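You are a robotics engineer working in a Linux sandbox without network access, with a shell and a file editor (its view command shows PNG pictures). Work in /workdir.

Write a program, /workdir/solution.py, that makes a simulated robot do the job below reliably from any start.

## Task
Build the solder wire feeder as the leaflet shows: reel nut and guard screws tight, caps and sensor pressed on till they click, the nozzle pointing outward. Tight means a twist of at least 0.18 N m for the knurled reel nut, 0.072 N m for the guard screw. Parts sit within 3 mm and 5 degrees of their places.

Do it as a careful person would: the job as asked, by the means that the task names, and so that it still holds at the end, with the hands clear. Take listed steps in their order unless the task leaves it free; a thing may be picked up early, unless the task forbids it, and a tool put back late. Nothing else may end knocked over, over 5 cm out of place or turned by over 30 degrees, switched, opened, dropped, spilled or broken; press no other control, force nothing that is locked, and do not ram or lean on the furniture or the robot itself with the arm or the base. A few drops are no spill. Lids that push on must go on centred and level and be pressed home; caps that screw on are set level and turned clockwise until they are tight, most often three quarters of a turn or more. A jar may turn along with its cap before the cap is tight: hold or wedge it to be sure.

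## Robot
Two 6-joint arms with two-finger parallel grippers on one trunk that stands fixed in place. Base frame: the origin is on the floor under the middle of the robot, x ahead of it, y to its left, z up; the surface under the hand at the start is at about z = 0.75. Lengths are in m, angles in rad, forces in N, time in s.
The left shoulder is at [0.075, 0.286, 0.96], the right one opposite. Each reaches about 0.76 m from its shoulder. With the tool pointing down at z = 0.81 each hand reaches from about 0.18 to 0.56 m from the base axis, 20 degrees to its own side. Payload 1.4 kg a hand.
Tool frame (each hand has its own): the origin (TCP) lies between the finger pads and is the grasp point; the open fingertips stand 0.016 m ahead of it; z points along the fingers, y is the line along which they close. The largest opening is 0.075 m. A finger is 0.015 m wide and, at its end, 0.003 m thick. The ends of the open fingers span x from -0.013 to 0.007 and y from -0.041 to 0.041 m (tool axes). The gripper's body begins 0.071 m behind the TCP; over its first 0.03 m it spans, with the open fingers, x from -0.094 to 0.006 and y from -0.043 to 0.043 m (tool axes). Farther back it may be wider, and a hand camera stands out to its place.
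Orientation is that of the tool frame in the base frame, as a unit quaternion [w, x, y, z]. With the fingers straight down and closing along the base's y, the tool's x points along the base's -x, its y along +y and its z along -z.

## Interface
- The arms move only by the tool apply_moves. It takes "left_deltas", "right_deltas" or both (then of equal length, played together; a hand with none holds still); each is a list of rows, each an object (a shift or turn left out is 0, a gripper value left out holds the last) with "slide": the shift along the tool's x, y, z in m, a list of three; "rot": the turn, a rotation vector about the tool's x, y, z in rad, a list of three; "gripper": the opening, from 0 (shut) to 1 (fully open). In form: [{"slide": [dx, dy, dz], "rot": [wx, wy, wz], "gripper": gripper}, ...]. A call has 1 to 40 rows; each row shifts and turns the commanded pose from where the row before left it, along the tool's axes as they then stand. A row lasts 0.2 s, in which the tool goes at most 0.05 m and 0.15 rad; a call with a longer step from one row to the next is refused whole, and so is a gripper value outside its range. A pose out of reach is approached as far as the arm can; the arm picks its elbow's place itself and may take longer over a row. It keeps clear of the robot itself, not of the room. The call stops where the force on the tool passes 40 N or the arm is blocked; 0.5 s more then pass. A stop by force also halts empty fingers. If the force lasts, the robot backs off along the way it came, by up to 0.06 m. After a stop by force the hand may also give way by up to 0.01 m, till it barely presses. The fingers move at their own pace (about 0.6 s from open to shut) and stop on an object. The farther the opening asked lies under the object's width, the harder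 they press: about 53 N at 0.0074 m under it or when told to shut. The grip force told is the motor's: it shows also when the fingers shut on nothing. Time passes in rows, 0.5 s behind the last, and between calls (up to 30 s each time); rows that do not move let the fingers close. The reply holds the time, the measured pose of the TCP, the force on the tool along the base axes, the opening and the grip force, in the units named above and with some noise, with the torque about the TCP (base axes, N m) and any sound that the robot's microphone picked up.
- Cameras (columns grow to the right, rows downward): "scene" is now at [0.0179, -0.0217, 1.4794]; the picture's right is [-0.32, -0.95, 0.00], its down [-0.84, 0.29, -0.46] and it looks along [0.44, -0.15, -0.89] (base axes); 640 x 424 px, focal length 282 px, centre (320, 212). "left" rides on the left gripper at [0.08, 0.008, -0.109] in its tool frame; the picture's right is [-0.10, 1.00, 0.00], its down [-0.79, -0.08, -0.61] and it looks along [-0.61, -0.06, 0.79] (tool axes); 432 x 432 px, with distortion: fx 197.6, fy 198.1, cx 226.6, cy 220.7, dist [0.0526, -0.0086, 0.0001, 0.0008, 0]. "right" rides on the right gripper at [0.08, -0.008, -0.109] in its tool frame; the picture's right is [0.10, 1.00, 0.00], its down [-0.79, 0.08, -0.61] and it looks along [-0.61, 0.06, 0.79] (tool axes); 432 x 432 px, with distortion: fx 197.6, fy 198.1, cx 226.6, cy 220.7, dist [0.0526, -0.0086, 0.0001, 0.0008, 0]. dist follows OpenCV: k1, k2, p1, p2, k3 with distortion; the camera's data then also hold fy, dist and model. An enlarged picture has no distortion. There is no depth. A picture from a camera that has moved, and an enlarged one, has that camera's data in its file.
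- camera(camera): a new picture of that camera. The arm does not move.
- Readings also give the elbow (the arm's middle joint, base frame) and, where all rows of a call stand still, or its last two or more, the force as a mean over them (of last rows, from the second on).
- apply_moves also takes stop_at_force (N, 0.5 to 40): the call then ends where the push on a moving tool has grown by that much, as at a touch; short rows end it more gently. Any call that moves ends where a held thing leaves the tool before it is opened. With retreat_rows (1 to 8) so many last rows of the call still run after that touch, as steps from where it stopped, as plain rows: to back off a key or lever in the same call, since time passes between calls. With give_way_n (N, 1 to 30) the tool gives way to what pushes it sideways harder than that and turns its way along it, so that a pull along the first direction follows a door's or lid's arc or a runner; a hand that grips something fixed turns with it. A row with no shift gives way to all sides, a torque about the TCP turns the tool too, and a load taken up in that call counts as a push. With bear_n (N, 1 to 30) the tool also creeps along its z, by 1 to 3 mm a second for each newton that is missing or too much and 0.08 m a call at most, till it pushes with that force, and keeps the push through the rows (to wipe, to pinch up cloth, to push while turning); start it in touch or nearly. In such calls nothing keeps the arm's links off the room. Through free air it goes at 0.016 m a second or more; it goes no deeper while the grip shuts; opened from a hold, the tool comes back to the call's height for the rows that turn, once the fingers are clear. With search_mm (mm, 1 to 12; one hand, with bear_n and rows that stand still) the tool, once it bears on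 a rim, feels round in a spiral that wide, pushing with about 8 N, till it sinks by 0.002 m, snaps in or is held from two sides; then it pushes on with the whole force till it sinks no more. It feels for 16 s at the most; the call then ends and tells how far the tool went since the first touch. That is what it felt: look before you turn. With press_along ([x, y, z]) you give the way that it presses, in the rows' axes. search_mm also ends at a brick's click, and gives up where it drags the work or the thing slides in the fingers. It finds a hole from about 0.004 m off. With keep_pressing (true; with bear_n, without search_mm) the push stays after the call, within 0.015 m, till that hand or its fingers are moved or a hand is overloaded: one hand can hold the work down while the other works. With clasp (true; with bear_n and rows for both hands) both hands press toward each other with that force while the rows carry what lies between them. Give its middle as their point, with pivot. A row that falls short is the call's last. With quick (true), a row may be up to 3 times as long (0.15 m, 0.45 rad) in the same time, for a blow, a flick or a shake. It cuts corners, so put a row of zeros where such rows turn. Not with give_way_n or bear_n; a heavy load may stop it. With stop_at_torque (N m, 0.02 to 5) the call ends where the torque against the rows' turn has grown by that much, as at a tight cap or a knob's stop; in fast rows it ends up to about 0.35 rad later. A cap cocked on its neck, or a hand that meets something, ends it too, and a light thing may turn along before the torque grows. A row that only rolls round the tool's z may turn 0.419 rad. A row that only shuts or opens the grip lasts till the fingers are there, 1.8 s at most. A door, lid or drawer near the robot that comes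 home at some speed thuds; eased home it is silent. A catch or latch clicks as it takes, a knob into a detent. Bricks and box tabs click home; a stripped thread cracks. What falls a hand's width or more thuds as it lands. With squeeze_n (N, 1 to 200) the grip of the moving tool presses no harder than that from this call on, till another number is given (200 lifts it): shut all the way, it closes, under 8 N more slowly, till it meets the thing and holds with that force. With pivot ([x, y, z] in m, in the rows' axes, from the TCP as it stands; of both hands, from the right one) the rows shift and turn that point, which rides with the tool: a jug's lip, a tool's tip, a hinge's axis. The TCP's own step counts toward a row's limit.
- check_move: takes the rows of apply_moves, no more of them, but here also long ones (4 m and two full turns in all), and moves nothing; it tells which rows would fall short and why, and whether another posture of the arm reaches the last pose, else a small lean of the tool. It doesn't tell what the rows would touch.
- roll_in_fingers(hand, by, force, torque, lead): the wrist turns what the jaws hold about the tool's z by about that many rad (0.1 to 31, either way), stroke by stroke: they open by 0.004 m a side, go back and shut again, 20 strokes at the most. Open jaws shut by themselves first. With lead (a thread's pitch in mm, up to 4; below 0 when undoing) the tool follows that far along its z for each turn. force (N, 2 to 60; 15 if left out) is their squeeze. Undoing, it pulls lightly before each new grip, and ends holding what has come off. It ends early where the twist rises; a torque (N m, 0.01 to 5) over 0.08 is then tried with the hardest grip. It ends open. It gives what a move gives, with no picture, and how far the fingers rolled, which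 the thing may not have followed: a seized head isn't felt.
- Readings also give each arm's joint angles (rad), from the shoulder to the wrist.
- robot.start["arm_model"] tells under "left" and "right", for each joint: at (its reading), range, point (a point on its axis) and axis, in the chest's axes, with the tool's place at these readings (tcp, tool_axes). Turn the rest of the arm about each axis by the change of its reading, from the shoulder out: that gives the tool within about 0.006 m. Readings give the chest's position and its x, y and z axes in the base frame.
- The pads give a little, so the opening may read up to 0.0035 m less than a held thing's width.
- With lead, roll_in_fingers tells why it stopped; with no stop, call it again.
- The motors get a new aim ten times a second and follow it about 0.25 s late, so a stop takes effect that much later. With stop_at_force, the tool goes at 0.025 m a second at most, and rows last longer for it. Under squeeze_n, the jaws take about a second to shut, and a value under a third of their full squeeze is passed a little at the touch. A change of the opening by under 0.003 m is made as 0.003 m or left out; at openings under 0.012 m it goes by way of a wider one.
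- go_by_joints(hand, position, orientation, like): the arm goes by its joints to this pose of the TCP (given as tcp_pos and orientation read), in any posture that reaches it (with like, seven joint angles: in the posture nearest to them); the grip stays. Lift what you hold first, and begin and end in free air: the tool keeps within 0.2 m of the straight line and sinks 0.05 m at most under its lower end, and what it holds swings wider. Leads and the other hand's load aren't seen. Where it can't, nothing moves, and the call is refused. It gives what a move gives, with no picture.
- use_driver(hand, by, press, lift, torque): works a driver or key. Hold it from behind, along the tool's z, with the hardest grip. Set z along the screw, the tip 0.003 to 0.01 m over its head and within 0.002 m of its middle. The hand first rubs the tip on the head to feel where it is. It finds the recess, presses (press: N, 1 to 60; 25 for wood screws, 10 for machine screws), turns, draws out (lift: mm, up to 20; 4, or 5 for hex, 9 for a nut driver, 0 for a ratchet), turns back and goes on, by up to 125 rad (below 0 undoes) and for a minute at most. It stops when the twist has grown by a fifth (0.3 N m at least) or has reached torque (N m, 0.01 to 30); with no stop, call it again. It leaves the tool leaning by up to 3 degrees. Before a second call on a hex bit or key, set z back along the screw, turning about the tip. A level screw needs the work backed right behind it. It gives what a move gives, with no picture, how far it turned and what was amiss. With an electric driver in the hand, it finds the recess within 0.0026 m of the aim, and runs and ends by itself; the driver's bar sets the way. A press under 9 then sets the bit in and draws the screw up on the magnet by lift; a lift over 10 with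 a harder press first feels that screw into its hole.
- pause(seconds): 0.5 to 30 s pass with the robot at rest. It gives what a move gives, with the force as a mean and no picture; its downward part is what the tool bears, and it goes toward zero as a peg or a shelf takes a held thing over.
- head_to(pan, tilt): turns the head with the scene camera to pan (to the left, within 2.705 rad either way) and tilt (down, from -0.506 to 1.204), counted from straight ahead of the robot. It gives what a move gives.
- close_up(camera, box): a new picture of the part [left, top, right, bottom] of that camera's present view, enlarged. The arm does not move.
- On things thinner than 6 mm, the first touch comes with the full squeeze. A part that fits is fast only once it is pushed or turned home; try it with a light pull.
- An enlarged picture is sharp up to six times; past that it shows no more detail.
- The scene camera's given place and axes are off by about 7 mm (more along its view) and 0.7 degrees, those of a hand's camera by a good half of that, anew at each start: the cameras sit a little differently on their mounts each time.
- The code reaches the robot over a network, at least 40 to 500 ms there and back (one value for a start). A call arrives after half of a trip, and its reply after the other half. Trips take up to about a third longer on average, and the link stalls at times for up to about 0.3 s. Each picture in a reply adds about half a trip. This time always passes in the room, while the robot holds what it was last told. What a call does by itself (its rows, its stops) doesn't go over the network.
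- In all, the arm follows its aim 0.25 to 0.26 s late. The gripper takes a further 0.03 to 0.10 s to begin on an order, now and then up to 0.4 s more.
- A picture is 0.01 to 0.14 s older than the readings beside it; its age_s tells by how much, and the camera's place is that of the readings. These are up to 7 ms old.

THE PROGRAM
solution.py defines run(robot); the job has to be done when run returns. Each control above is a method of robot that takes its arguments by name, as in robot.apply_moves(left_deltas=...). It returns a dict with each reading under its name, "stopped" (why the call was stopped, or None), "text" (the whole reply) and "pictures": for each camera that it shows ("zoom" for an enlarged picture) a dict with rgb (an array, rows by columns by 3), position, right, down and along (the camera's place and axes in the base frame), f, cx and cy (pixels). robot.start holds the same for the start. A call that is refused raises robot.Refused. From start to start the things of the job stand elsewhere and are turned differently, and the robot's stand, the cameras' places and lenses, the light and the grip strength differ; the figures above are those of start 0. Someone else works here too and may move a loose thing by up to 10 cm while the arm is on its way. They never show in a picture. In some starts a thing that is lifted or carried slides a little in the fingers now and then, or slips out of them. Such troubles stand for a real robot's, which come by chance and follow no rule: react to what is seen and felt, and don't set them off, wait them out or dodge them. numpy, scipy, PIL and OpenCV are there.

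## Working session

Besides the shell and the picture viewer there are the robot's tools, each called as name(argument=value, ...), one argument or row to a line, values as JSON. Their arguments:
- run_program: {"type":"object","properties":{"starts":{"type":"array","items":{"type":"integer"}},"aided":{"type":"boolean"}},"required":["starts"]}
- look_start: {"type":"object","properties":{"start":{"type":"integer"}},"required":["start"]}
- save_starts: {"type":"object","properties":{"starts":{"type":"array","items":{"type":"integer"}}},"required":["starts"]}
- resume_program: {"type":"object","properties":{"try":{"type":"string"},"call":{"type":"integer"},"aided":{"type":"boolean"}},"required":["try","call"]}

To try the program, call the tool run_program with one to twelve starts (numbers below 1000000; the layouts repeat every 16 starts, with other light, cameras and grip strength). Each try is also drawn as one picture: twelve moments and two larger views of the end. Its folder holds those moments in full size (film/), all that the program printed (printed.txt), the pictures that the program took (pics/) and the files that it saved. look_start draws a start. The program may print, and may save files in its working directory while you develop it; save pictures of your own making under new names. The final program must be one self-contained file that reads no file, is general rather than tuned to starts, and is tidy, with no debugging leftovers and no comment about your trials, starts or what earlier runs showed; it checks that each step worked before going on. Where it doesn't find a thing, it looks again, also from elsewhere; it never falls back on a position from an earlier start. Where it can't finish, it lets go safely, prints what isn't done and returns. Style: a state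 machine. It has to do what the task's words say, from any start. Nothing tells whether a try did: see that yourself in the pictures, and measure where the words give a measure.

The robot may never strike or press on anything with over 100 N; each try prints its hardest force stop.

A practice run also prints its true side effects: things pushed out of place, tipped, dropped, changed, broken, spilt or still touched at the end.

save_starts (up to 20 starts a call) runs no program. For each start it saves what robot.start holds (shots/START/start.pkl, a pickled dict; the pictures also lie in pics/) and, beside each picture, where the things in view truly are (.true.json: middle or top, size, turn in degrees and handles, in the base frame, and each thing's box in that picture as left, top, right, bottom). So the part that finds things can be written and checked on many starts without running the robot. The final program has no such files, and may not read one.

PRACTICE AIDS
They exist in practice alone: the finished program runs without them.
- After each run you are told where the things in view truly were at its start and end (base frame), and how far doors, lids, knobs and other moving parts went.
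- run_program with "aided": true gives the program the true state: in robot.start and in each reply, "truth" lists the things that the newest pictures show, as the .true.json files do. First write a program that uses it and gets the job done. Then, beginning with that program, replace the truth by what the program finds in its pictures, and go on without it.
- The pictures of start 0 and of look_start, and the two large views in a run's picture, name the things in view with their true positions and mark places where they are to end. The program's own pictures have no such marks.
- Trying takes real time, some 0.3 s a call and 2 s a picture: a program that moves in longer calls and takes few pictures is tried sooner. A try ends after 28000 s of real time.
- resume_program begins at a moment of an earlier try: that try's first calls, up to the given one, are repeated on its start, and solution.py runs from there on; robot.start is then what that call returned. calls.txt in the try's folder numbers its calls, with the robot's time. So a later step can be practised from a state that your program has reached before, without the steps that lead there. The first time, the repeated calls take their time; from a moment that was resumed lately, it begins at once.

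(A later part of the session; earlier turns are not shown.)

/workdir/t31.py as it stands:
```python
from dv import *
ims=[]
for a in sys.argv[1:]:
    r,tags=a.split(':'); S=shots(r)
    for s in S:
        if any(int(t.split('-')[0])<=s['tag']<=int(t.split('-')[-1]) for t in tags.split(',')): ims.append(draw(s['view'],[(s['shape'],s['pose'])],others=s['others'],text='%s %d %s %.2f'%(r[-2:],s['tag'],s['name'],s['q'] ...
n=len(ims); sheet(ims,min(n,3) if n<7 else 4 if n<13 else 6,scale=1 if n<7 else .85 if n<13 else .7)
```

run_program(
  starts=[73,75,77,78],
  aided=true,
)

```text
start 73: the program ran to its end; ended at 1869 s after 779 calls; force stops 0; side effects: none; picture: runs/038_start73/film.png
truly, at the start (base frame, m): feeder chassis middle [0.552, -0.18, 0.806], turned -4.0 degrees; brake disc middle [0.635, 0.163, 0.754], turned -12.0 degrees; solder wire reel middle [0.471, 0.076, 0.768], turned 121.0 degrees; reel collar middle [0.396, 0.189, 0.755], turned 165.0 degrees; drive roller middle [0.355, 0.093, 0.756], turned -163.0 degrees; pinch roller middle [0.391, -0.405, 0.756], turned 31.0 degrees; inlet guide middle [0.617, -0.055, 0.764], turned -170.0 degrees; outlet nozzle middle [0.589, 0.016, 0.764], turned 144.0 degrees; roller guard middle [0.327, -0.178, 0.754], turned 5.0 degrees; knurled reel nut middle [0.495, 0.217, 0.757], turned 114.0 degrees; roller cap middle [0.397, -0.16, 0.755], turned 124.0 degrees; roller cap middle [0.449, -0.02, 0.755], turned -109.0 degrees; wire sensor middle [0.488, -0.079, 0.758], turned -42.0 degrees; guard screw middle [0.326, -0.295, 0.753], turned 176.0 degrees; electric cross screwdriver middle [0.614, -0.32, 0.909], turned -90.0 degrees; way bar (green end pushed in: it drives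 in; red: o middle [0.609, -0.32, 0.858], slid to 0.005 (shut -0.005, open 0.005)
truly, at the end (base frame, m): feeder chassis middle [0.551, -0.18, 0.806], turned -4.0 degrees; brake disc middle [0.476, -0.175, 0.802], turned -1.0 degrees; solder wire reel middle [0.475, -0.174, 0.824], turned 87.0 degrees; reel collar middle [0.475, -0.175, 0.847], turned 117.0 degrees; drive roller middle [0.598, -0.17, 0.806], turned 177.0 degrees; pinch roller middle [0.596, -0.195, 0.806], turned -171.0 degrees; inlet guide middle [0.561, -0.18, 0.802], turned 177.0 degrees; outlet nozzle middle [0.647, -0.186, 0.802], turned -4.0 degrees; roller guard middle [0.597, -0.182, 0.83], turned 176.0 degrees; knurled reel nut middle [0.475, -0.175, 0.859], turned -127.0 degrees; roller cap middle [0.598, -0.17, 0.817], turned 90.0 degrees; roller cap middle [0.596, -0.195, 0.817], turned -106.0 degrees; wire sensor middle [0.527, -0.178, 0.807], turned -4.0 degrees
truly, parts that move: way bar (green end pushed in: it drives in; red: o slides from -5 (shut) to 5 (open) mm: 5 at the start, 5 to 5 on the way, 5 at the end; electric cross screwdriver shaft turns from 0 (shut) to 360 (open) degrees: -0 at the start, -0 to -0 on the way, -0 at the end
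[] left 0 calls 779 sim 1869s real 4290s

start 75: the program ran to its end; ended at 1808 s after 695 calls; force stops 0; side effects: none; picture: runs/038_start75/film.png
truly, at the start (base frame, m): feeder chassis middle [0.335, -0.232, 0.806], turned -10.0 degrees; brake disc middle [0.556, 0.042, 0.754], turned 153.0 degrees; solder wire reel middle [0.424, 0.046, 0.768], turned -142.0 degrees; reel collar middle [0.493, -0.112, 0.755], turned -21.0 degrees; drive roller middle [0.267, -0.509, 0.756], turned -131.0 degrees; pinch roller middle [0.393, -0.097, 0.756], turned -106.0 degrees; inlet guide middle [0.38, -0.035, 0.764], turned -61.0 degrees; outlet nozzle middle [0.48, 0.127, 0.764], turned 163.0 degrees; roller guard middle [0.359, -0.562, 0.754], turned 147.0 degrees; knurled reel nut middle [0.46, 0.196, 0.757], turned 153.0 degrees; roller cap middle [0.314, -0.327, 0.755], turned 152.0 degrees; roller cap middle [0.235, -0.121, 0.755], turned 51.0 degrees; wire sensor middle [0.289, 0.065, 0.758], turned 150.0 degrees; guard screw middle [0.286, -0.367, 0.753], turned 160.0 degrees; electric cross screwdriver middle [0.514, -0.37, 0.909], turned -90.0 degrees; way bar (green end pushed in: it drives in; red: o middle [0.509, -0.37, 0.858], slid to 0.005 (shut -0.005, open 0.005)
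truly, at the end (base frame, m): feeder chassis middle [0.335, -0.232, 0.806], turned -10.0 degrees; brake disc middle [0.26, -0.219, 0.802], turned -143.0 degrees; solder wire reel middle [0.26, -0.219, 0.824], turned -62.0 degrees; reel collar middle [0.26, -0.219, 0.847], turned 57.0 degrees; drive roller middle [0.383, -0.228, 0.806], turned -71.0 degrees; pinch roller middle [0.378, -0.252, 0.806], turned 1.0 degrees; inlet guide middle [0.345, -0.234, 0.802], turned -10.0 degrees; outlet nozzle middle [0.429, -0.249, 0.802], turned -10.0 degrees; roller guard middle [0.381, -0.24, 0.83], turned -10.0 degrees; knurled reel nut middle [0.26, -0.219, 0.859], turned 83.0 degrees; roller cap middle [0.378, -0.252, 0.817], turned -143.0 degrees; roller cap middle [0.382, -0.228, 0.817], turned 23.0 degrees; wire sensor middle [0.311, -0.228, 0.807], turned 169.0 degrees; guard screw middle [0.374, -0.276, 0.83], turned -102.0 degrees; cross screwdriver middle [0.515, -0.453, 0.851], turned -90.0 degrees; electric cross screwdriver middle [0.514, -0.37, 0.909], turned -90.0 degrees
truly, parts that move: way bar (green end pushed in: it drives in; red: o slides from -5 (shut) to 5 (open) mm: 5 at the start, 5 to 5 on the way, 5 at the end; electric cross screwdriver shaft turns from 0 (shut) to 360 (open) degrees: -0 at the start, -0 to -0 on the way, -0 at the end
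[] left 0 calls 695 sim 1808s real 4000s

start 77: the program ran to its end; ended at 1732 s after 637 calls; force stops 0; side effects: none; picture: runs/038_start77/film.png
truly, at the start (base frame, m): feeder chassis middle [0.388, -0.169, 0.806], turned -96.0 degrees; brake disc middle [0.325, 0.115, 0.754], turned -39.0 degrees; solder wire reel middle [0.223, -0.11, 0.768], turned 26.0 degrees; reel collar middle [0.491, -0.037, 0.755], turned 92.0 degrees; drive roller middle [0.49, -0.184, 0.756], turned -105.0 degrees; pinch roller middle [0.249, -0.193, 0.756], turned 131.0 degrees; inlet guide middle [0.239, 0.004, 0.764], turned 69.0 degrees; outlet nozzle middle [0.238, 0.158, 0.764], turned -115.0 degrees; roller guard middle [0.341, -0.512, 0.754], turned -5.0 degrees; knurled reel nut middle [0.435, 0.06, 0.757], turned -168.0 degrees; roller cap middle [0.363, -0.315, 0.755], turned -171.0 degrees; roller cap middle [0.281, -0.328, 0.755], turned 103.0 degrees; wire sensor middle [0.332, 0.191, 0.758], turned 78.0 degrees; guard screw middle [0.374, 0.018, 0.753], turned 128.0 degrees; guard screw middle [0.314, -0.371, 0.753], turned 82.0 degrees; electric cross screwdriver middle [0.514, -0.37, 0.909], turned -90.0 degrees
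truly, at the end (base frame, m): feeder chassis middle [0.388, -0.169, 0.806], turned -96.0 degrees; brake disc middle [0.396, -0.093, 0.802], turned -75.0 degrees; solder wire reel middle [0.396, -0.093, 0.824], turned -55.0 degrees; reel collar middle [0.396, -0.093, 0.847], turned -93.0 degrees; drive roller middle [0.396, -0.216, 0.806], turned -35.0 degrees; pinch roller middle [0.372, -0.213, 0.806], turned 50.0 degrees; inlet guide middle [0.387, -0.179, 0.802], turned 84.0 degrees; outlet nozzle middle [0.379, -0.264, 0.802], turned -96.0 degrees; roller guard middle [0.384, -0.214, 0.83], turned 84.0 degrees; knurled reel nut middle [0.396, -0.093, 0.859], turned -174.0 degrees; roller cap middle [0.396, -0.216, 0.817], turned -64.0 degrees; wire sensor middle [0.391, -0.145, 0.807], turned 84.0 degrees; guard screw middle [0.42, -0.218, 0.83], turned -124.0 degrees; cross screwdriver middle [0.515, -0.453, 0.851], turned -90.0 degrees; electric cross screwdriver middle [0.514, -0.37, 0.909], turned -90.0 degrees; way bar (green end pushed in: it drives in; red: o middle [0.509, -0.37, 0.858], slid to 0.005 (shut -0.005, open 0.005)
truly, parts that move: way bar (green end pushed in: it drives in; red: o slides from -5 (shut) to 5 (open) mm: 5 at the start, 5 to 5 on the way, 5 at the end; electric cross screwdriver shaft turns from 0 (shut) to 360 (open) degrees: -0 at the start, -0 to -0 on the way, -0 at the end
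[] left 0 calls 637 sim 1731s real 3741s

start 78: the program ran to its end; ended at 2823 s after 1205 calls; force stops 0; side effects: none; picture: runs/038_start78/film.png
truly, at the start (base frame, m): feeder chassis middle [0.525, -0.134, 0.806], turned 177.0 degrees; brake disc middle [0.608, 0.008, 0.754], turned -86.0 degrees; solder wire reel middle [0.601, 0.278, 0.768], turned -91.0 degrees; reel collar middle [0.402, 0.276, 0.755], turned 150.0 degrees; drive roller middle [0.403, -0.382, 0.756], turned -173.0 degrees; pinch roller middle [0.524, -0.409, 0.756], turned -84.0 degrees; inlet guide middle [0.447, 0.028, 0.764], turned -75.0 degrees; outlet nozzle middle [0.626, 0.111, 0.764], turned -66.0 degrees; roller guard middle [0.513, -0.514, 0.754], turned -46.0 degrees; knurled reel nut middle [0.366, 0.031, 0.757], turned -137.0 degrees; roller cap middle [0.329, -0.203, 0.755], turned -125.0 degrees; roller cap middle [0.374, -0.304, 0.755], turned -19.0 degrees; wire sensor middle [0.444, 0.103, 0.758], turned -76.0 degrees; cross screwdriver middle [0.615, -0.403, 0.851], turned -90.0 degrees; electric cross screwdriver middle [0.614, -0.32, 0.909], turned -90.0 degrees; way bar (green end pushed in: it drives in; red: o middle [0.609, -0.32, 0.858], slid to 0.005 (shut -0.005, open 0.005)
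truly, at the end (base frame, m): feeder chassis middle [0.521, -0.135, 0.806], turned 178.0 degrees; brake disc middle [0.598, -0.137, 0.802], turned -44.0 degrees; solder wire reel middle [0.597, -0.136, 0.824], turned -123.0 degrees; reel collar middle [0.597, -0.137, 0.847], turned 118.0 degrees; drive roller middle [0.475, -0.146, 0.806], turned -62.0 degrees; inlet guide middle [0.511, -0.134, 0.802], turned -2.0 degrees; outlet nozzle middle [0.426, -0.132, 0.802], turned 178.0 degrees; roller guard middle [0.458, -0.129, 0.83], turned -31.0 degrees; knurled reel nut middle [0.597, -0.137, 0.859], turned -168.0 degrees; roller cap middle [0.475, -0.146, 0.817], turned -57.0 degrees; wire sensor middle [0.545, -0.136, 0.807], turned -2.0 degrees; guard screw middle [0.359, -0.223, 0.753], turned 175.0 degrees
truly, parts that move: way bar (green end pushed in: it drives in; red: o slides from -5 (shut) to 5 (open) mm: 5 at the start, 5 to 5 on the way, 5 at the end; electric cross screwdriver shaft turns from 0 (shut) to 360 (open) degrees: -0 at the start, -0 to -0 on the way, -0 at the end
["the guard isn't seen on its posts"] left 0 calls 1205 sim 2823s real 5883s
```

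```bash
cd /workdir; for s in 73 75 77 78; do echo "== $s"; python lg.py 038_start$s | cut -c1-420; done
```

```text
== 73
 SURVEY@6 S
29 47s pinch roller 2.3 r28>28 e[0.3 0.4 -0.6] I
52 119s drive roller 2.8 r28>28 e[0.4 0 0.2] I
77 161s roller cap 1.2 r28>28 e[0.5 1.3 0] I snap18 seat0.70/-0.8
102 202s roller cap 1.4 r28>28 e[0.4 1.1 -1] I snap18
128 246s sensor 4.0 r44>-30 stage [370 -370]
146 286s sensor 0.3 r0>0 e[0 -0.6 0.2] I snap18
167 320s inlet guide 3.5 r35>35 e[-0.4 1.1 0.6] I e[-0.2 0.1 0.5] I e[-0.1 0.5 0.7] I
203 381s nozzle 7.1 l35>35 stage [372 -21.3]
218 415s nozzle 3.9 r28>28 e[0.2 0.5 -0.1] I
238 454s guard 3.6 r0>0 stage [380 -30]
254 492s guard 1.0 r28>28 e[1.1 0.5 -1.5] I
273 525s guard screw 1.1 r-30>49 lying0.59@280 lying0.44@280 P[0.1 0.1 -1.8] e[-0.4 0.8 0.6] I d2.8 TRUE [-0.4 0.1 5] tilt 0 yaw 2
307 589s guard screw 2.6 r35>-44 P[1.2 0 -0.2] e[-1 -0.8 0] I d3.7 TRUE [0.6 0.3 5] tilt 0 yaw 0
338 654s FASTEN right 115 28 (21 strokes 2209)
443 984s FASTEN right 110 35 (22 strokes 2250)
568 1339s brake disc 2.8 l44>44 e[-0.1 0.1 -0.7] I e[0.5 0.1 -0.3] I e[0.2 -0.4 -0.4] I
610 1425s reel 1.1 r28>28 held0.57@620 e[1.4 -1 0.4] I
631 1473s collar 2.2 r35>35 e[0.7 -0.2 -0.6] I
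656 1520s reel nut 2.7 l0>0 stage [370 0]
675 1562s reel nut 0.1 r0>0 e[0.6 -0.3 -0.3] I pull15.7 TRUE [-0.2 -0.3 6.5] tilt 0 yaw -6
702 1621s FASTEN right 200 0 (12 strokes 2005) The feeder is built.
== 75
 SURVEY@6 S
29 49s pinch roller 0.0 r0>0 e[1 -0.7 -1] I
54 124s drive roller 0.1 r0>0 e[1.1 -0.5 -0.3] I
79 165s roller cap 0.4 r0>0 e[0 -0.3 0.1] I snap18
103 207s roller cap 6.8 r-10>-10 stage [373.9 -123.2] lying0.00@105 lying0.00@105 lying0.00@105 lying0.00@107 lying0.00@107 lying0.00@107 DOUBT@107 SURVEY@107 S
118 224s roller cap 0.3 r10>10 e[0.2 -0.2 -0.3] I snap18
140 289s sensor 6.6 l-10>-10 stage [291.6 217.1]
160 329s sensor 3.7 l-30>47 stage [300 -0]
178 361s sensor 0.1 r0>0 e[0.6 -0.6 -0.7] I snap18
198 398s inlet guide 0.1 r0>0 e[0.2 -0.3 0.4] I
216 429s nozzle 2.7 l10>10 stage [305.8 -10]
230 463s nozzle 0.0 r0>0 e[0.5 0.3 0.1] I
249 501s guard 0.1 r0>0 e[0.1 -0.5 -1] I
272 552s guard screw 2.8 r20>-59 P[3.4 0 -2.5] e[-0.2 0.2 0.2] I d-0.2 P[0.1 0 0.5] REPLAN@302 REPLAN@306 SET_ASIDE@306
313 648s guard screw 3.7 r28>-51 P[1.6 -0.1 1.2] e[-0.3 0.5 1.3] I d3.9 TRUE [0 -0.6 5] tilt 0 yaw -7
344 700s guard screw 4.1 r0>0 stage [294 5]
363 750s guard screw 1.3 r-30>49 lying0.57@370 lying0.41@370 P[0.7 0 0.1] e[-0.2 -0.7 0.1] I d3.8 TRUE [0.5 -0.4 5] tilt 0 yaw 1
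392 801s FASTEN right 200 0 (13 strokes 2388)
465 1097s FASTEN right 200 0 (14 strokes 2412)
541 1381s brake disc 1.7 r35>35 e[1.2 -0.2 -1.2] I
564 1426s reel 0.5 r0>0 e[-2 0.7 0.8] I
585 1470s collar 0.5 r0>0 e[3 0.2 -1] I
605 1515s reel nut 3.3 l35>35 e[0.3 0 0.1] I pull13.2 TRUE [-0.1 -0.2 7.5] tilt 0 yaw -2
631 1575s FASTEN right 200 0 (12 strokes 2090) The feeder is built.
== 77
 SURVEY@6 S
30 55s pinch roller 0.2 r0>0 e[0.7 0.3 0.2] I
53 129s drive roller 0.8 r-10>-10 e[0.2 -0.1 0.6] I
78 174s roller cap 0.2 r0>0 e[0.2 -0.1 0.6] I snap18 seat0.63/-0.3
99 212s roller cap 0.4 r0>0 e[1.1 0.3 -1.6] I snap18
123 259s sensor 3.9 l-30>47 stage [300 40]
141 301s sensor 0.2 r0>0 lying0.00@144 lying0.00@144 lying0.00@144 lying0.00@144 lying0.00@146 lying0.00@146 lying0.00@146 lying0.00@146 DOUBT@146 SURVEY@146 S
157 326s sensor 0.5 r0>0 e[0.3 0.6 -0.2] I e[-0.3 0.3 -0.3] I snap18
186 403s inlet guide 0.4 r0>0 e[0 -0.1 -1.1] I
205 439s nozzle 2.2 r0>0 e[0 0.2 -0.5] I
223 479s guard 0.0 r0>0 e[-0.1 -0.1 -1.1] I
244 526s guard screw 3.0 r-10>69 P[0.1 0 0.2] e[-0.2 -0.3 0.8] I d4.1 TRUE [0 0.6 5] tilt 0 yaw 0
276 591s guard screw 4.3 l0>0 stage [367.4 37.3]
297 647s guard screw 1.5 r-30>49 lying0.53@306 lying0.28@306 P[-0.5 0.3 -2.4] e[-0.2 0.1 0.4] I d3.5 TRUE [-0.5 0 5] tilt 0 yaw -6
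328 711s FASTEN right 200 0 (13 strokes 2215)
401 993s FASTEN right 200 0 (13 strokes 2236)
475 1273s brake disc 0.8 r10>10 e[-0.5 0.4 0.6] I
500 1323s reel 0.1 r0>0 e[-0.6 1.4 1.3] I
521 1367s collar 0.7 r-10>-10 e[0.3 0.7 0.4] I
544 1424s reel nut 0.8 r20>20 e[0.1 -0.2 0.6] I pull19.8 TRUE [-0.4 0 6.5] tilt 0 yaw -2
570 1486s FASTEN right 200 0 (12 strokes 2064) The feeder is built.
== 78
 SURVEY@6 S
30 54s pinch roller 0.8 r-20>-20 e[0 0.2 0.8] I
55 131s drive roller 0.2 r10>10 e[0.4 0 0.4] I
79 178s roller cap 0.3 r10>10 e[0.6 -0.8 -0.5] I snap18
103 222s roller cap 0.1 r0>0 e[0.8 -0.5 -0.9] I snap18 seat0.74/0.
129 270s sensor 4.7 l40>-30 stage [330 -60]
148 315s sensor 0.6 r-10>-10 e[-0.8 -0.1 1.8] I e[-0.7 1 1.2] I e[-1.2 0.4 2.3] I snap18 seat0.74/3.5
189 397s inlet guide 0.7 r20>20 e[0.1 -0.4 -0.1] I TRUE [-0.9 -1.5 1] tilt 7 yaw 0
210 438s nozzle 3.3 l40>40 lying0.00@213 lying0.00@213 lying0.00@213 lying0.00@213 lying0.00@213 lying0.00@213 lying0.00@213 lying0.32@215 lying0.01@215 lying0.00@215 lying0.00@215 lying0.02@215 lying0.00@215 lying0.32@215 DOUBT@215 SURVEY@215 S
226 472s nozzle 4.2 l44>44 e[1.2 1 -0.5] I
249 542s guard 0.4 r10>10 e[0.3 -0.5 -0.7] I
276 601s guard screw 6.0 r35>35 stage [356 -55] MISS@286
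289 633s guard screw 5.9 r28>28 stage [346.1 -213.2]
291 641s guard screw 4.8 r0>0 stage [348.6 -212.3] lying0.45@298 lying0.45@298 MISS@298
301 666s guard screw 4.1 r10>10 stage [346.1 -353.2]
303 672s guard screw 4.8 r0>0 stage [348.6 -212.3] lying0.39@311 lying0.39@311 MISS@311
314 696s guard screw 6.0 r28>28 stage [346.1 -213.2] lying0.52@316 lying0.52@321 lying0.40@321
334 744s guard screw 1.2 r-30>49 lying0.54@341 lying0.36@341 P[-0.8 0.3 -1.6] e[-1.1 0.2 1.2] I d1.7 seat0.44/1.5 pull7.5 pull7.7 P[-0.2 0 0] seat0.72/1.7 e[-0.9 0.1 0.5] I seat0.74/1.4 d1.4 P[-0.2 0 0] seat0.66/2.5 e[-1.8 -0.6 1.1] I d2.0 d2.2 d2.3 seat0.74/1.7 d2.3 pull8.1 pull18.3 {right hand out of reach, approached as far as the arm can: row 1 (row @414} TRUE [-1 -0.7 5] tilt 0 yaw -5 RETAKE@419 pull7.2 pull9.9 
522 1139s guard screw 1.2 r-30>49 lying0.59@529 lying0.42@529 P[-1.9 0.3 -1] seat0.53/1.1 e[-0.1 -0.5 0.3] I seat0.60/0.9 d1.4 SET_ASIDE@549
556 1211s guard screw 1.2 r-30>49 lying0.45@563 P[0.2 0.2 -1.4] seat0.59/0.6 e[-0.6 -0.6 -0.2] I seat0.50/1.4 d0.7 P[-0.4 0.1 -0.1] seat0.57/2.1 e[-0.2 -0.2 0.1] I seat0.63/0.8 d0.8 P[-0.5 0 -0.1] seat0.44/0.7 SET_ASIDE@604
611 1328s guard screw 1.2 r-30>49 lying0.58@618 lying0.36@618 P[3.9 0.3 -5] REPLAN@628 seat0.59/0.3 REPLAN@632 seat0.53/0.5 e[-0.2 0.3 0] I seat0.54/0 d-0.7 P[0.1 0 0] seat0.55/0.3 e[0.2 0.3 -0.2] I seat0.46/-1.4 d3.0 seat0.47/-0.4 d4.4 seat0.61/-0.3 TRUE [0.3 0.6 5] tilt 0 yaw 4 RETAKE@668 pull14.1
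680 1468s guard screw 8.9 r26>0 SNATCH 37 SET_ASIDE@693 held0.57@695
700 1509s guard screw 2.2 r28>-51
702 1510s guard screw 2.2 r28>-51 lying0.41@709 P[1 0.1 -0.6] seat0.23/1 SET_ASIDE@721
728 1565s guard screw 1.2 r-30>49 lying0.39@735 P[0.5 0.2 -2] seat0.39/1.9 SET_ASIDE@748 held0.57@750
755 1627s guard screw 1.2 r-30>49 lying0.54@763 lying0.37@763 P[-0.6 0.2 -1.1] seat0.48/2 e[-0.4 -0.1 0.4] I seat0.59/1.5 d4.0 seat0.55/0.9 d5.1 seat0.54/1.2 d3.8 seat0.48/0.4 d4.6 pull-2.0 P[-0.2 0 0] seat0.40/2.8 SET_ASIDE@807
814 1748s guard screw 1.2 r-30>49 lying0.54@821 lying0.35@821 P[-0.6 0.5 -3.4] seat0.43/2.6 TROUBLE the guard isn't seen on its posts GIVE_UP@834 SET_ASIDE@834
841 1803s FASTEN right 200 0 (15 strokes 2312)
923 2109s brake disc 1.8 r44>44 e[-0.6 1.8 0.8] I
944 2156s reel 4.0 l28>28 stage [470 10]
961 2196s reel 1.2 r35>35 held0.55@970 e[0.5 1.7 0.6] I
980 2238s collar 4.1 l0>0 stage [450 0]
1000 2284s collar 1.4 r28>28 e[0.7 1.5 0.3] I
1027 2338s reel nut 2.5 r44>44 e[-1.8 0.6 2.5] I pull6.5 pull15.8 TRUE [0 -0.7 6.5] tilt 0 yaw 0
1054 2400s FASTEN right 110 40 (1 strokes 110) (1 strokes 219) (6 strokes 873) (18 strokes 2621) The feeder is built.
```

View /workdir/runs/038_start78/film.png

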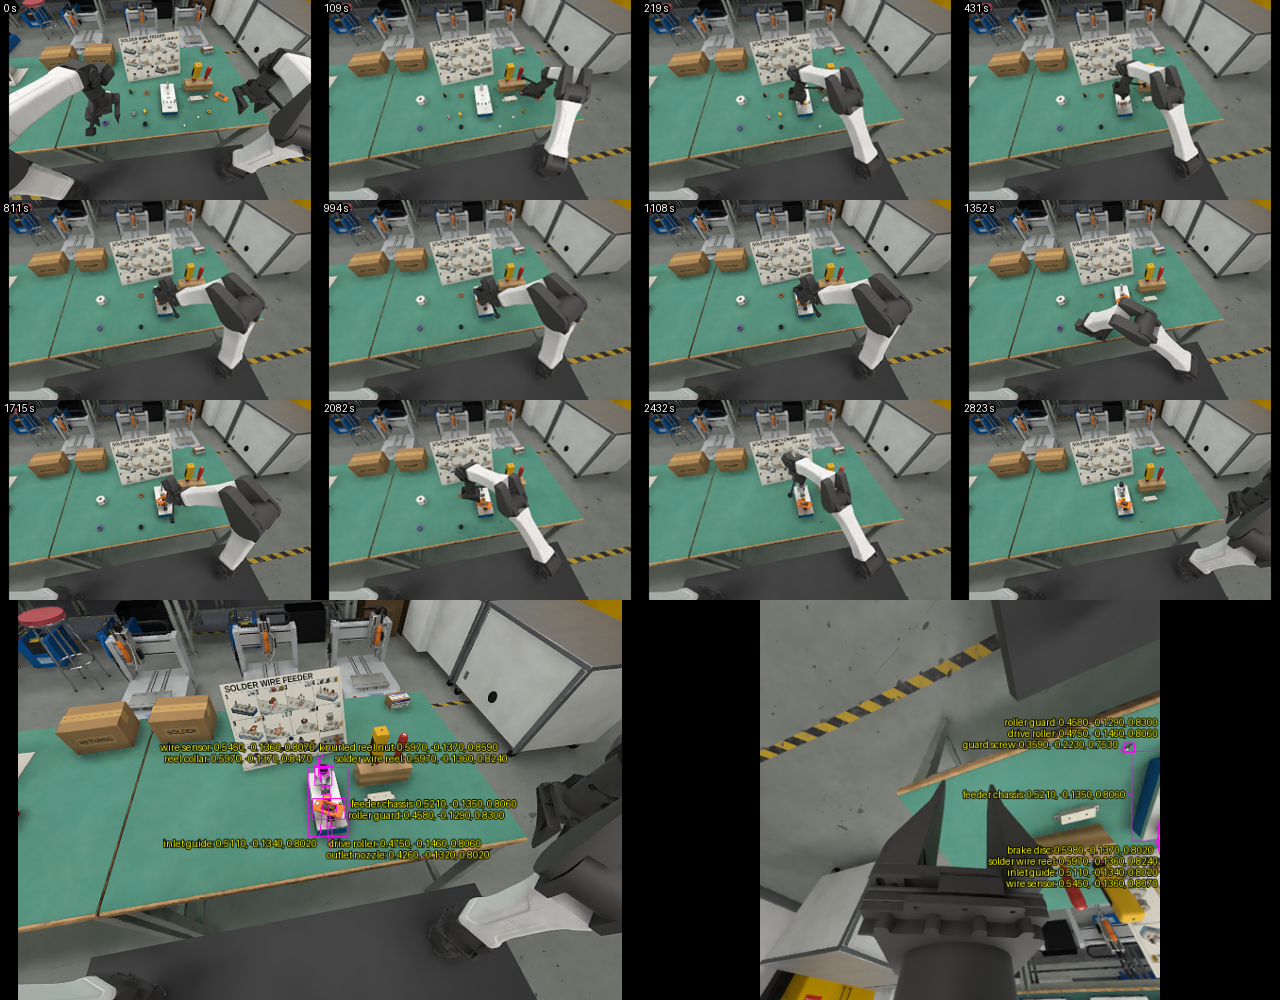

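```bash
cd /workdir && python lg.py 038_start78 262 275 | cut -c1-170; python lg.py 038_start78 345 522 | cut -c1-170 | grep -v "chassis right 0.[89]" | head -150
```

```text
263 SHOW 
263 HOVER 
265 held guard 0.75 w45.0 [-1.8 0.1 0] [0.3 -0.4 0.2]
266 chassis right 0.76 2028 [0 0.2 0.2] [0.1 0 0]
266 truth-est [-0.5 0.4 0.7] tool [0.3 -0.5 -0.7] tilt 0 est 0 yaw -0
266 INSERT 
270 settle 4 True [-0.8 0.4 -1.6] [-0.1 0.2 0.2]
271 at [0 0.7 0.5] [-0.1 0 0.2] [0 -1.1 1]
271 at [0 0.7 0.5] [-0.1 0 0.2] [0 -1.1 1]
271 RELEASE 
274 CHECK 
275 chassis right 0.80 1912 [0.1 -0.6 0.8] [0.2 -0.1 -0.1]

345 settle 4 True [0.7 1.1 -0.1] [0.6 -0.2 -0.1]
347 SHOW 
350 profile 0.73 25894.1mm 682.9mm [-0.8 0.3 -1.6] [0 -1.7 0]
350 HOVER 
352 held guard screw 0.76 w7.7 [-0.2 0.5 0.6] [-0.2 0.1 0.2]
354 seated 0.82 [-0.2 -0.1 -0.4] [-0.1 -0.6 0.1]
354 mouth [0.3 0 0]
354 truth-est [-1.3 -1 0] tool [-1.1 0.2 1.2] tilt 2 est 0 yaw -7
354 INSERT 
358 settle 4 True [-0.7 -0.5 -1.1] [0.1 0.4 0]
359 at [1.5 0.8 1.7] [0.3 -0.6 0] [-1.3 -1 2.9]
359 STEER 
361 seated 0.82 [0.5 0 0.4] [0.1 -12.8 -0.5]
361 mouth [1.5 -0.1 0]
361 depth 1.7mm
365 seated 0.44 [0.3 -0.1 1.5] [1.8 -25 -1.7]
366 pull 2.8mm [-0.6 0.1 -1.9] 7.5
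367 pull 3.3mm [-0.8 0.7 -1.1] 7.7
368 cpu 9s
368 WITHDRAW 
369 SHOW 
372 profile 0.68 25976.5mm 677.6mm [-0.2 0 0] [0 0 0]
372 HOVER 
374 held guard screw 0.77 w7.7 [-0.3 0 0.7] [0.3 0 -0.4]
376 seated 0.72 [0.8 0 1.7] [0.5 -27.4 0.2]
376 mouth [2.7 -0.1 0]
376 truth-est [-0.8 -0.6 0.3] tool [-0.9 0.1 0.5] tilt 1 est 0 yaw -7
376 INSERT 
380 at [1.8 0.8 3.9] [0 -0.5 0.2] [0.6 1.2 1.3]
380 STEER 
382 seated 0.74 [0.7 -0.1 1.4] [0.4 -26.5 0.4]
382 mouth [2.6 0 0]
382 depth 1.4mm
382 WITHDRAW 
383 SHOW 
386 profile 0.71 27681.1mm 843.9mm [-0.2 0 0] [0 0 -0]
386 HOVER 
388 held guard screw 0.84 w7.7 [-0.3 0 0.8] [0.3 -0.2 -0.4]
390 seated 0.66 [0.6 -0.2 2.5] [-0.1 -24.4 -0.4]
390 mouth [3 0 0]
390 truth-est [-2.1 -0.5 0.6] tool [-1.8 -0.6 1.1] tilt 1 est 1 yaw -7
390 INSERT 
393 at [3 1.9 4] [0.2 -1 0.1] [-0.1 -0.1 3.3]
393 STEER 
395 seated 0.84 [0.7 0.1 0.8] [0.5 -26.3 0]
395 mouth [2.7 -0.2 0]
395 depth 2.0mm
397 settle 2 False [2.5 0.8 2.4] [0 -1.3 -0.1]
399 seated 0.83 [0.9 -0.1 1.4] [0.9 -22.9 0.9]
399 mouth [1.6 0.1 0]
399 depth 2.2mm
403 seated 0.77 [0.5 0.3 1.5] [1.2 -22.9 -0.2]
403 mouth [2.6 -0.3 0]
403 depth 2.3mm
407 seated 0.74 [1 0.1 1.7] [1 -21.8 1.1]
407 mouth [1.3 0 0]
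407 depth 2.3mm
410 pull 4.0mm [2.5 1.3 -0.1] 8.1
411 pull 8.4mm [-0.1 0.5 -1.5] 18.3
412 cpu 17s
412 RELEASE 
414 apply_moves {} -> right hand out of reach, approached as far as the arm can: row 1 (row 1: the arm can't take that pose from this posture; short by 0.0 m and 0.052 ra
415 CHECK 
416 chassis right 0.75 3153 [0.2 0.3 0.8] [0 0.1 -0.1]
417 seated 0.96 [-0.1 0 -1.7] [-0.2 -0.3 -0.1]
419 seated 0.79 [0.4 0.2 0.8] [3.7 -14.2 1.2]
419 mouth [0.6 0.2 0]
419 cpu 10s
419 truth-seat [-1 -0.7 5] tilt 0 yaw -5
419 RETAKE 
424 settle 3 False [3.1 2.6 3.5] [0.9 -2.7 -0.1]
426 pull 2.4mm [6.4 3.3 -2.3] 7.2
427 pull 3.4mm [2.6 1.8 -3] 9.9
428 WITHDRAW 
429 SHOW 
432 profile 0.71 31799.7mm 226.3mm [7.1 -0.5 -1] [0 3.5 0]
432 REPLAN 
432 HOVER 
435 held guard screw 0.87 w7.7 [0.5 -0.2 -0.6] [-0.2 -0.4 0.2]
437 seated 0.65 [0.6 0.1 1.5] [2.2 -20.4 0.2]
437 mouth [1.8 0.1 0]
437 REPLAN 
437 HOVER 
439 held guard screw 0.89 w7.7 [0.3 0 -0.6] [0.1 -0.2 -0.1]
441 seated 0.62 [0.4 0.7 2.4] [2.3 -19 1.3]
441 mouth [1.1 -0.4 0]
441 truth-est [-0.4 0.7 0.4] tool [-0.3 -0.8 -0.3] tilt 0 est 1 yaw -5
441 INSERT 
445 settle 4 True [-0.1 -0.1 -0.4] [-0.2 0.5 -0.2]
446 at [1.2 -0.3 1.6] [-0.1 0.2 -0.1] [-0.3 0.2 1.8]
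446 STEER 
448 seated 0.75 [0.5 0.3 1.6] [0.9 -17.7 0.5]
448 mouth [1.6 -0.2 0]
448 depth 1.9mm
452 seated 0.66 [0.1 0.4 1] [1.7 -16.7 0.9]
452 mouth [1.4 -0.3 0]
452 depth 3.4mm
456 seated 0.67 [0.1 0.7 0.3] [2.2 -16.7 1.2]
456 mouth [1.2 -0.4 0]
456 depth 4.5mm
460 seated 0.70 [0.5 0.7 0.4] [2.3 -16.3 1.4]
460 mouth [0.7 -0.5 0]
460 depth 4.6mm
462 pull 0.6mm [1.5 1.3 -2.1] 3.3
463 cpu 19s
463 WITHDRAW 
464 SHOW 
467 profile 0.74 29699.9mm 279.1mm [-0.2 0 0] [0 0 0]
467 HOVER 
469 held guard screw 0.89 w7.7 [0.2 0 -0.1] [0.1 -0.7 -0.1]
471 seated 0.56 [0.3 0.4 2.6] [1.9 -18.7 1.2]
471 mouth [1.3 -0.2 0]
471 truth-est [0.5 0.3 -0.2] tool [0.6 0 -0.3] tilt 1 est 1 yaw -6
471 INSERT 
475 at [0.9 0.7 2.7] [0.3 -0.1 -0.1] [0.3 -0.3 1.4]
475 STEER 
477 seated 0.75 [0.6 0.6 1.7] [0.9 -17.7 0.9]
477 mouth [1.2 -0.6 0]
477 depth 1.5mm
477 WITHDRAW 
478 SHOW 
481 profile 0.74 29325.7mm 508.5mm [-0.1 0 -0.2] [0 1.8 0]
481 HOVER 
483 held guard screw 0.91 w7.7 [-3 0.1 4.7] [-0.4 -2.8 0.5]
485 seated 0.56 [0.5 0.3 1.8] [1.7 -16.1 2.1]
485 mouth [0.3 -0.1 0]
485 truth-est [-0.1 1 -0.5] tool [0.7 -0.9 0] tilt 2 est 3 yaw -6
485 INSERT 
489 settle 4 True [0.9 0 0.6] [0.3 -0.1 0.1]
490 at [2 1.1 2.2] [0 -0.4 0.2] [-2.7 -0.5 4.1]
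490 STEER 
492 seated 0.72 [0.3 -0.1 3.1] [3.5 -24.8 0.5]
492 mouth [2.3 0.4 0]
492 depth 1.6mm
496 seated 0.74 [0.3 0 2] [0.1 -16.8 0.4]
496 mouth [1.8 -0.1 0]
496 depth 5.0mm
500 seated 0.72 [0.3 0.1 1.8] [0.7 -15.7 0.8]
500 mouth [1.3 0 0]
500 depth 5.0mm
503 seated 0.70 [0.6 0 1.5] [0 -17.2 1.1]
503 mouth [1.1 0 0]
503 depth 4.7mm
505 pull 1.6mm [1.1 -0.4 -2.2] 5.4
506 pull 2.9mm [-0.3 0.4 -3.2] 9.0
507 cpu 18s
507 WITHDRAW 
508 SHOW 
511 profile 0.72 30332.8mm 456.1mm [0.4 0 -0.2] [0 1.8 0]
511 HOVER 
```

```bash
cd /workdir && export OMP_NUM_THREADS=1 && python t31.py 038_start78:276,352-365,376,382,395,417-419,437,448,456,460
```

```text
(no output)
```

View /workdir/tmp/a.png

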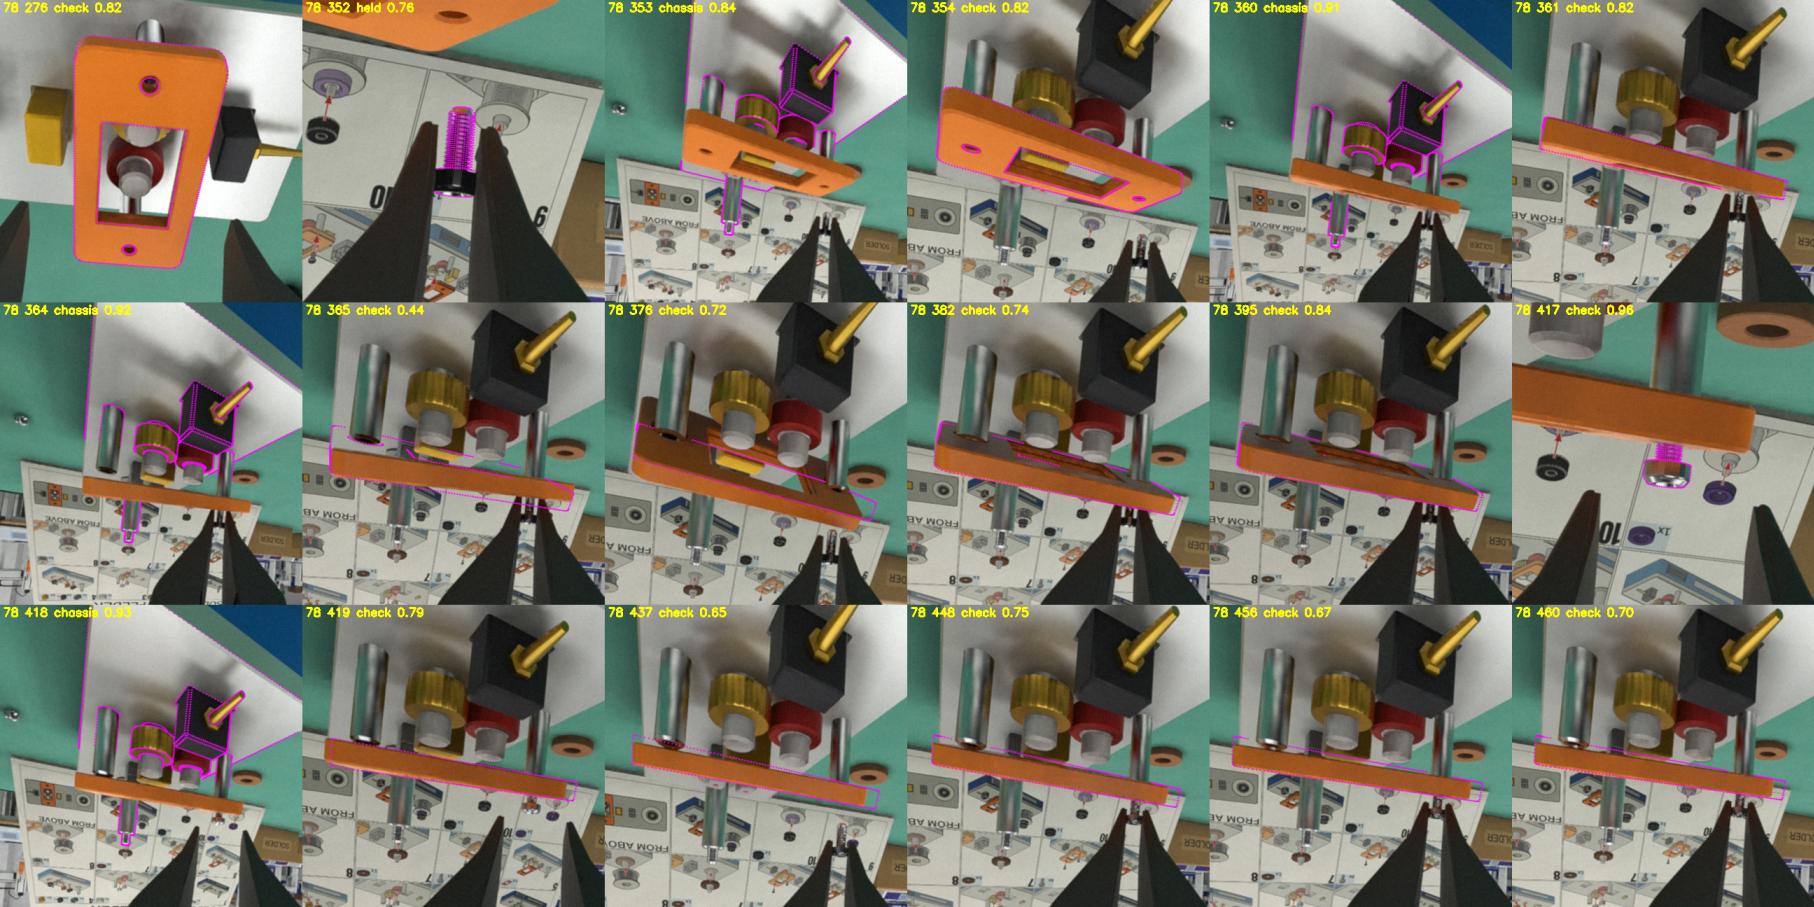

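```bash
cd /workdir && python lg.py 038_start78 198 216 | cut -c1-150 | grep -v lying; python lg.py 038_start78 1054 1205 | grep -v settle | cut -c1-130 | awk 'NR<22 || NR>44'; for s in 73 75 77; do echo == $s; python lg.py 038_start$s 0 2000 | grep -A2 -B2 "True w" | grep -v settle | cut -c1-130; done
```

```text
199 held inlet guide 0.94 w13.0 [-2.8 0 -1.1] [-0.2 -0.1 0.2]
200 chassis right 0.79 2975 [0.4 -0.9 0.2] [0.2 -0.1 0]
200 truth-est [-0.4 0.1 0] tool [0.1 -0.4 -0.1] tilt 0 est 0 yaw -1
200 INSERT 
204 settle 4 True [1.4 0.6 1.3] [0.1 -0.2 0]
205 at [-0.2 -0.7 2.8] [0 -0.1 -0.1] [0.4 -1.1 -0.1]
205 at [-0.2 -0.7 2.8] [0 -0.1 -0.1] [0.4 -1.1 -0.1]
205 RELEASE 
208 CHECK 
209 chassis right 0.81 2688 [0 0.7 1] [0.2 -0.1 0.1]
210 seated 0.81 [-0.1 -0.3 1.3] [0.5 -0.4 0.5]
210 truth-seat [-0.9 -1.5 1] tilt 7 yaw 0
210 PICK nozzle [620.5 117 748.9] cost 3.3 left tilt 40>40 mount
213 INSPECT 
215 DOUBT 
215 SURVEY 

1054 seated 0.90 [-0.3 0.1 -1.1] [-0.1 -0.1 -0.1]
1054 truth-seat [0 -0.7 6.5] tilt 0 yaw 0
1054 FASTEN 
1054 turning right 110 40
1056 chassis right 0.82 2392 [1.1 -0.5 1.7] [-0.8 0.1 -0.1]
1062 turned 110 of 110 False w27.0 [-0.5 1.3 -1.9] [-5.3 -3.9 -1.1] [6 -10 5]
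1068 turned 109 of 219 False w27.0 [-0.3 0.8 -0.9] [-4.8 -4 0.5] [1 -5 7]
1074 turned 109 of 328 False w27.3 [-1.2 2.1 -2.6] [-4.8 -4.7 -1.6] [8 -6 6]
1078 turned 109 of 437 False w27.0 [0.3 0.8 1.2] [-6.1 -5.1 -0.8] [11 -10 9]
1084 turned 109 of 546 False w27.3 [-1.1 1.6 -3.2] [-7.2 -5.6 -0.6] [18 -15 6]
1090 turned 109 of 655 False w27.0 [-1 1.6 -2.7] [-5.6 -4.8 -0.2] [8 8 8]
1095 turned 109 of 764 False w27.3 [-0.4 1.2 -3.3] [-5.4 -4 -0.3] [7 -7 6]
1100 turned 109 of 873 False w27.0 [-0.4 0.9 -1.3] [-6 -4 -0.3] [6 -9 4]
1106 turned 109 of 982 False w27.3 [-1.6 2.2 -3.3] [-4 -4.2 -6.4] [-1 3 9]
1111 turned 109 of 1091 False w27.0 [-0.4 0.9 0.1] [-6.3 -4.2 1.3] [6 -9 5]
1117 turned 109 of 1201 False w26.7 [0.6 0.4 -1.4] [-6.6 -4.9 0.6] [8 -7 3]
1123 turned 109 of 1310 False w27.3 [-0.8 1.6 -3.4] [-7.7 -5 0] [17 -3 9]
1127 turned 109 of 1419 False w27.0 [0.1 -0.3 0.3] [-5 -3.5 -0.1] [11 -4 8]
1133 turned 109 of 1528 False w27.3 [-1.1 1.7 -0.9] [-5.1 -3.3 -0.2] [-5 1 -3]
1139 turned 109 of 1637 False w27.0 [-0.8 1.1 -1.8] [-5.8 -2.6 0.7] [-4 2 4]
1144 turned 109 of 1747 False w27.0 [-0.2 0.9 -1.1] [-6.4 -4.1 0.3] [4 -3 0]
== 73
425 turned 115 of 2060 False w7.9 [1 0.3 0] [-5.6 -2.8 0.3] [5 -3 4]
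429 turned 114 of 2174 False w7.7 [1.6 -0.6 0.1] [-2 -1.9 0.7] [-2 -6 3]
433 turned 24 of 2198 True w7.5 [0.6 1.2 0.1] [-5.7 -0.2 -3] [2 -3 -3]
439 turned 11 of 2209 True w7.7 [1.1 1.8 0.3] [-1.3 -0.9 0.9] [0 -1 -1]
441 CHECK 
442 chassis right 0.92 2596 [0.4 -2.4 -0.8] [0 0.1 0]
--
548 turned 110 of 2082 False w8.1 [1.6 0.1 -0.1] [-5.9 -3.7 0.2] [6 0 5]
553 turned 109 of 2191 False w7.9 [0.9 0.8 0.3] [-5.4 -3.3 0.6] [0 2 4]
558 turned 57 of 2248 True w7.9 [2.9 0.9 -0.1] [-3.4 -1.2 0.1] [-1 0 -6]
564 turned 2 of 2250 True w7.3 [0.4 1.2 0] [-6.5 0 -2.6] [-4 2 -5]
566 CHECK 
567 chassis right 0.85 2879 [0.3 -0.5 -0.4] [0 -0.1 -0.1]
--
756 turned 199 of 1795 False w27.0 [0.8 0.4 -1.5] [1.3 -0.7 2.2] [-3 -6 3]
762 turned 199 of 1994 False w27.0 [1 0.6 -1.9] [4.4 0.2 3.5] [-9 15 16]
768 turned 7 of 2001 True w27.0 [1 -1.5 -0.3] [4 1.6 2] [-3 -2 -6]
774 turned 5 of 2005 True w26.3 [0.4 -0.4 0.5] [-0.8 -1 -0.2] [13 -21 1]
776 CHECK 
777 chassis right 0.81 2302 [-1 -0.1 0.3] [-0.1 -0.3 -0.2]
== 75
446 turned 199 of 1994 False w7.8 [0.8 0.3 -0.7] [3.2 -0.2 4.8] [-8 9 5]
451 turned 199 of 2193 False w7.8 [0.6 0.3 -0.8] [-1.7 -1.1 1.4] [-4 -5 3]
457 turned 194 of 2387 True w8.1 [0.8 1.2 -0.7] [-1.9 0.9 0.1] [-3 -2 0]
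461 turned 1 of 2388 True w7.0 [0.1 -0.1 0.5] [1.8 1 2.7] [7 -7 2]
463 CHECK 
464 chassis right 0.83 2285 [-0.8 -0.2 0.9] [-0.5 0 -0.1]
--
521 turned 199 of 2192 False w8.1 [0.3 1.7 -1] [2.8 0.5 3.5] [-1 -3 6]
527 turned 199 of 2392 False w8.1 [0.9 0.3 -0.7] [2.6 0 0.9] [0 2 6]
532 turned 7 of 2398 True w7.8 [0.2 -1.1 0.3] [2.2 2 2.9] [3 -4 -2]
537 turned 14 of 2412 True w7.4 [0.1 0 0.3] [2.1 1.9 2.3] [-3 3 -2]
539 CHECK 
540 chassis right 0.88 2847 [0.1 1.1 0.2] [-0.2 0.1 0.2]
--
675 turned 200 of 1795 False w27.0 [1.2 -1.3 -1.9] [3.6 0.4 2] [-16 14 8]
680 turned 199 of 1994 False w27.0 [1.5 -0.9 -1.6] [1.1 -0.6 2] [-3 -15 0]
685 turned 89 of 2082 True w27.0 [1.9 0.2 -1.6] [0.2 1 1.2] [-6 1 -10]
690 turned 8 of 2090 True w26.3 [0.8 -1 0] [2.2 2.8 1.7] [-15 34 -4]
692 CHECK 
693 chassis right 0.74 2393 [-1 0 -1.7] [0 -0.9 -0.3]
== 77
383 turned 199 of 1994 False w8.0 [-0.7 0.1 -1.2] [-2.6 -1.4 1.3] [-2 -9 3]
388 turned 199 of 2193 False w7.4 [-0.5 -1.1 -0.8] [-0.2 0.6 4.3] [-12 -3 6]
392 turned 11 of 2205 True w7.7 [0.1 -0.5 -0.6] [1.4 1.4 1.2] [-4 0 -5]
397 turned 10 of 2215 True w7.4 [0.2 -0.6 0.2] [1.4 1.2 2.8] [-1 7 -7]
399 CHECK 
400 chassis right 0.92 2639 [-0.4 -0.5 -0.2] [0.6 -0.8 -0.4]
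--
455 turned 199 of 1993 False w8.0 [0.2 0.6 -1.1] [2.9 -0.4 1.3] [-4 5 6]
459 turned 199 of 2193 False w8.0 [0.7 0.7 -1.3] [2.4 -0.1 1.6] [-3 0 4]
465 turned 15 of 2208 True w7.7 [1.1 -0.7 -0.1] [3.7 0.5 2.8] [-7 7 -3]
471 turned 28 of 2236 True w7.0 [1.2 -0.3 0.4] [-0.2 0.3 -0.1] [-7 3 2]
473 CHECK 
474 chassis right 0.84 2341 [1.1 0.2 -0.7] [0.4 0.6 0.3]
--
618 turned 199 of 1795 False w26.9 [-1.1 0.6 -1] [2 1 2.6] [-5 -8 3]
623 turned 200 of 1994 False w27.2 [-0.9 0 -2.1] [3.1 0.8 3.5] [-5 -6 3]
627 turned 64 of 2058 True w26.9 [0.4 1.5 -0.4] [3.8 2.5 3.4] [4 10 -10]
632 turned 6 of 2064 True w26.2 [-0.4 -0.3 0.6] [2 1.1 0.5] [-2 14 -4]
634 CHECK 
635 chassis right 0.73 2325 [0.8 -0.4 1.9] [0.3 0.2 -0.1]
```

```bash
cd /workdir && export OMP_NUM_THREADS=1 && python t31.py 038_start78:202,203,209,210,187-189,248,249
```

```text
(no output)
```

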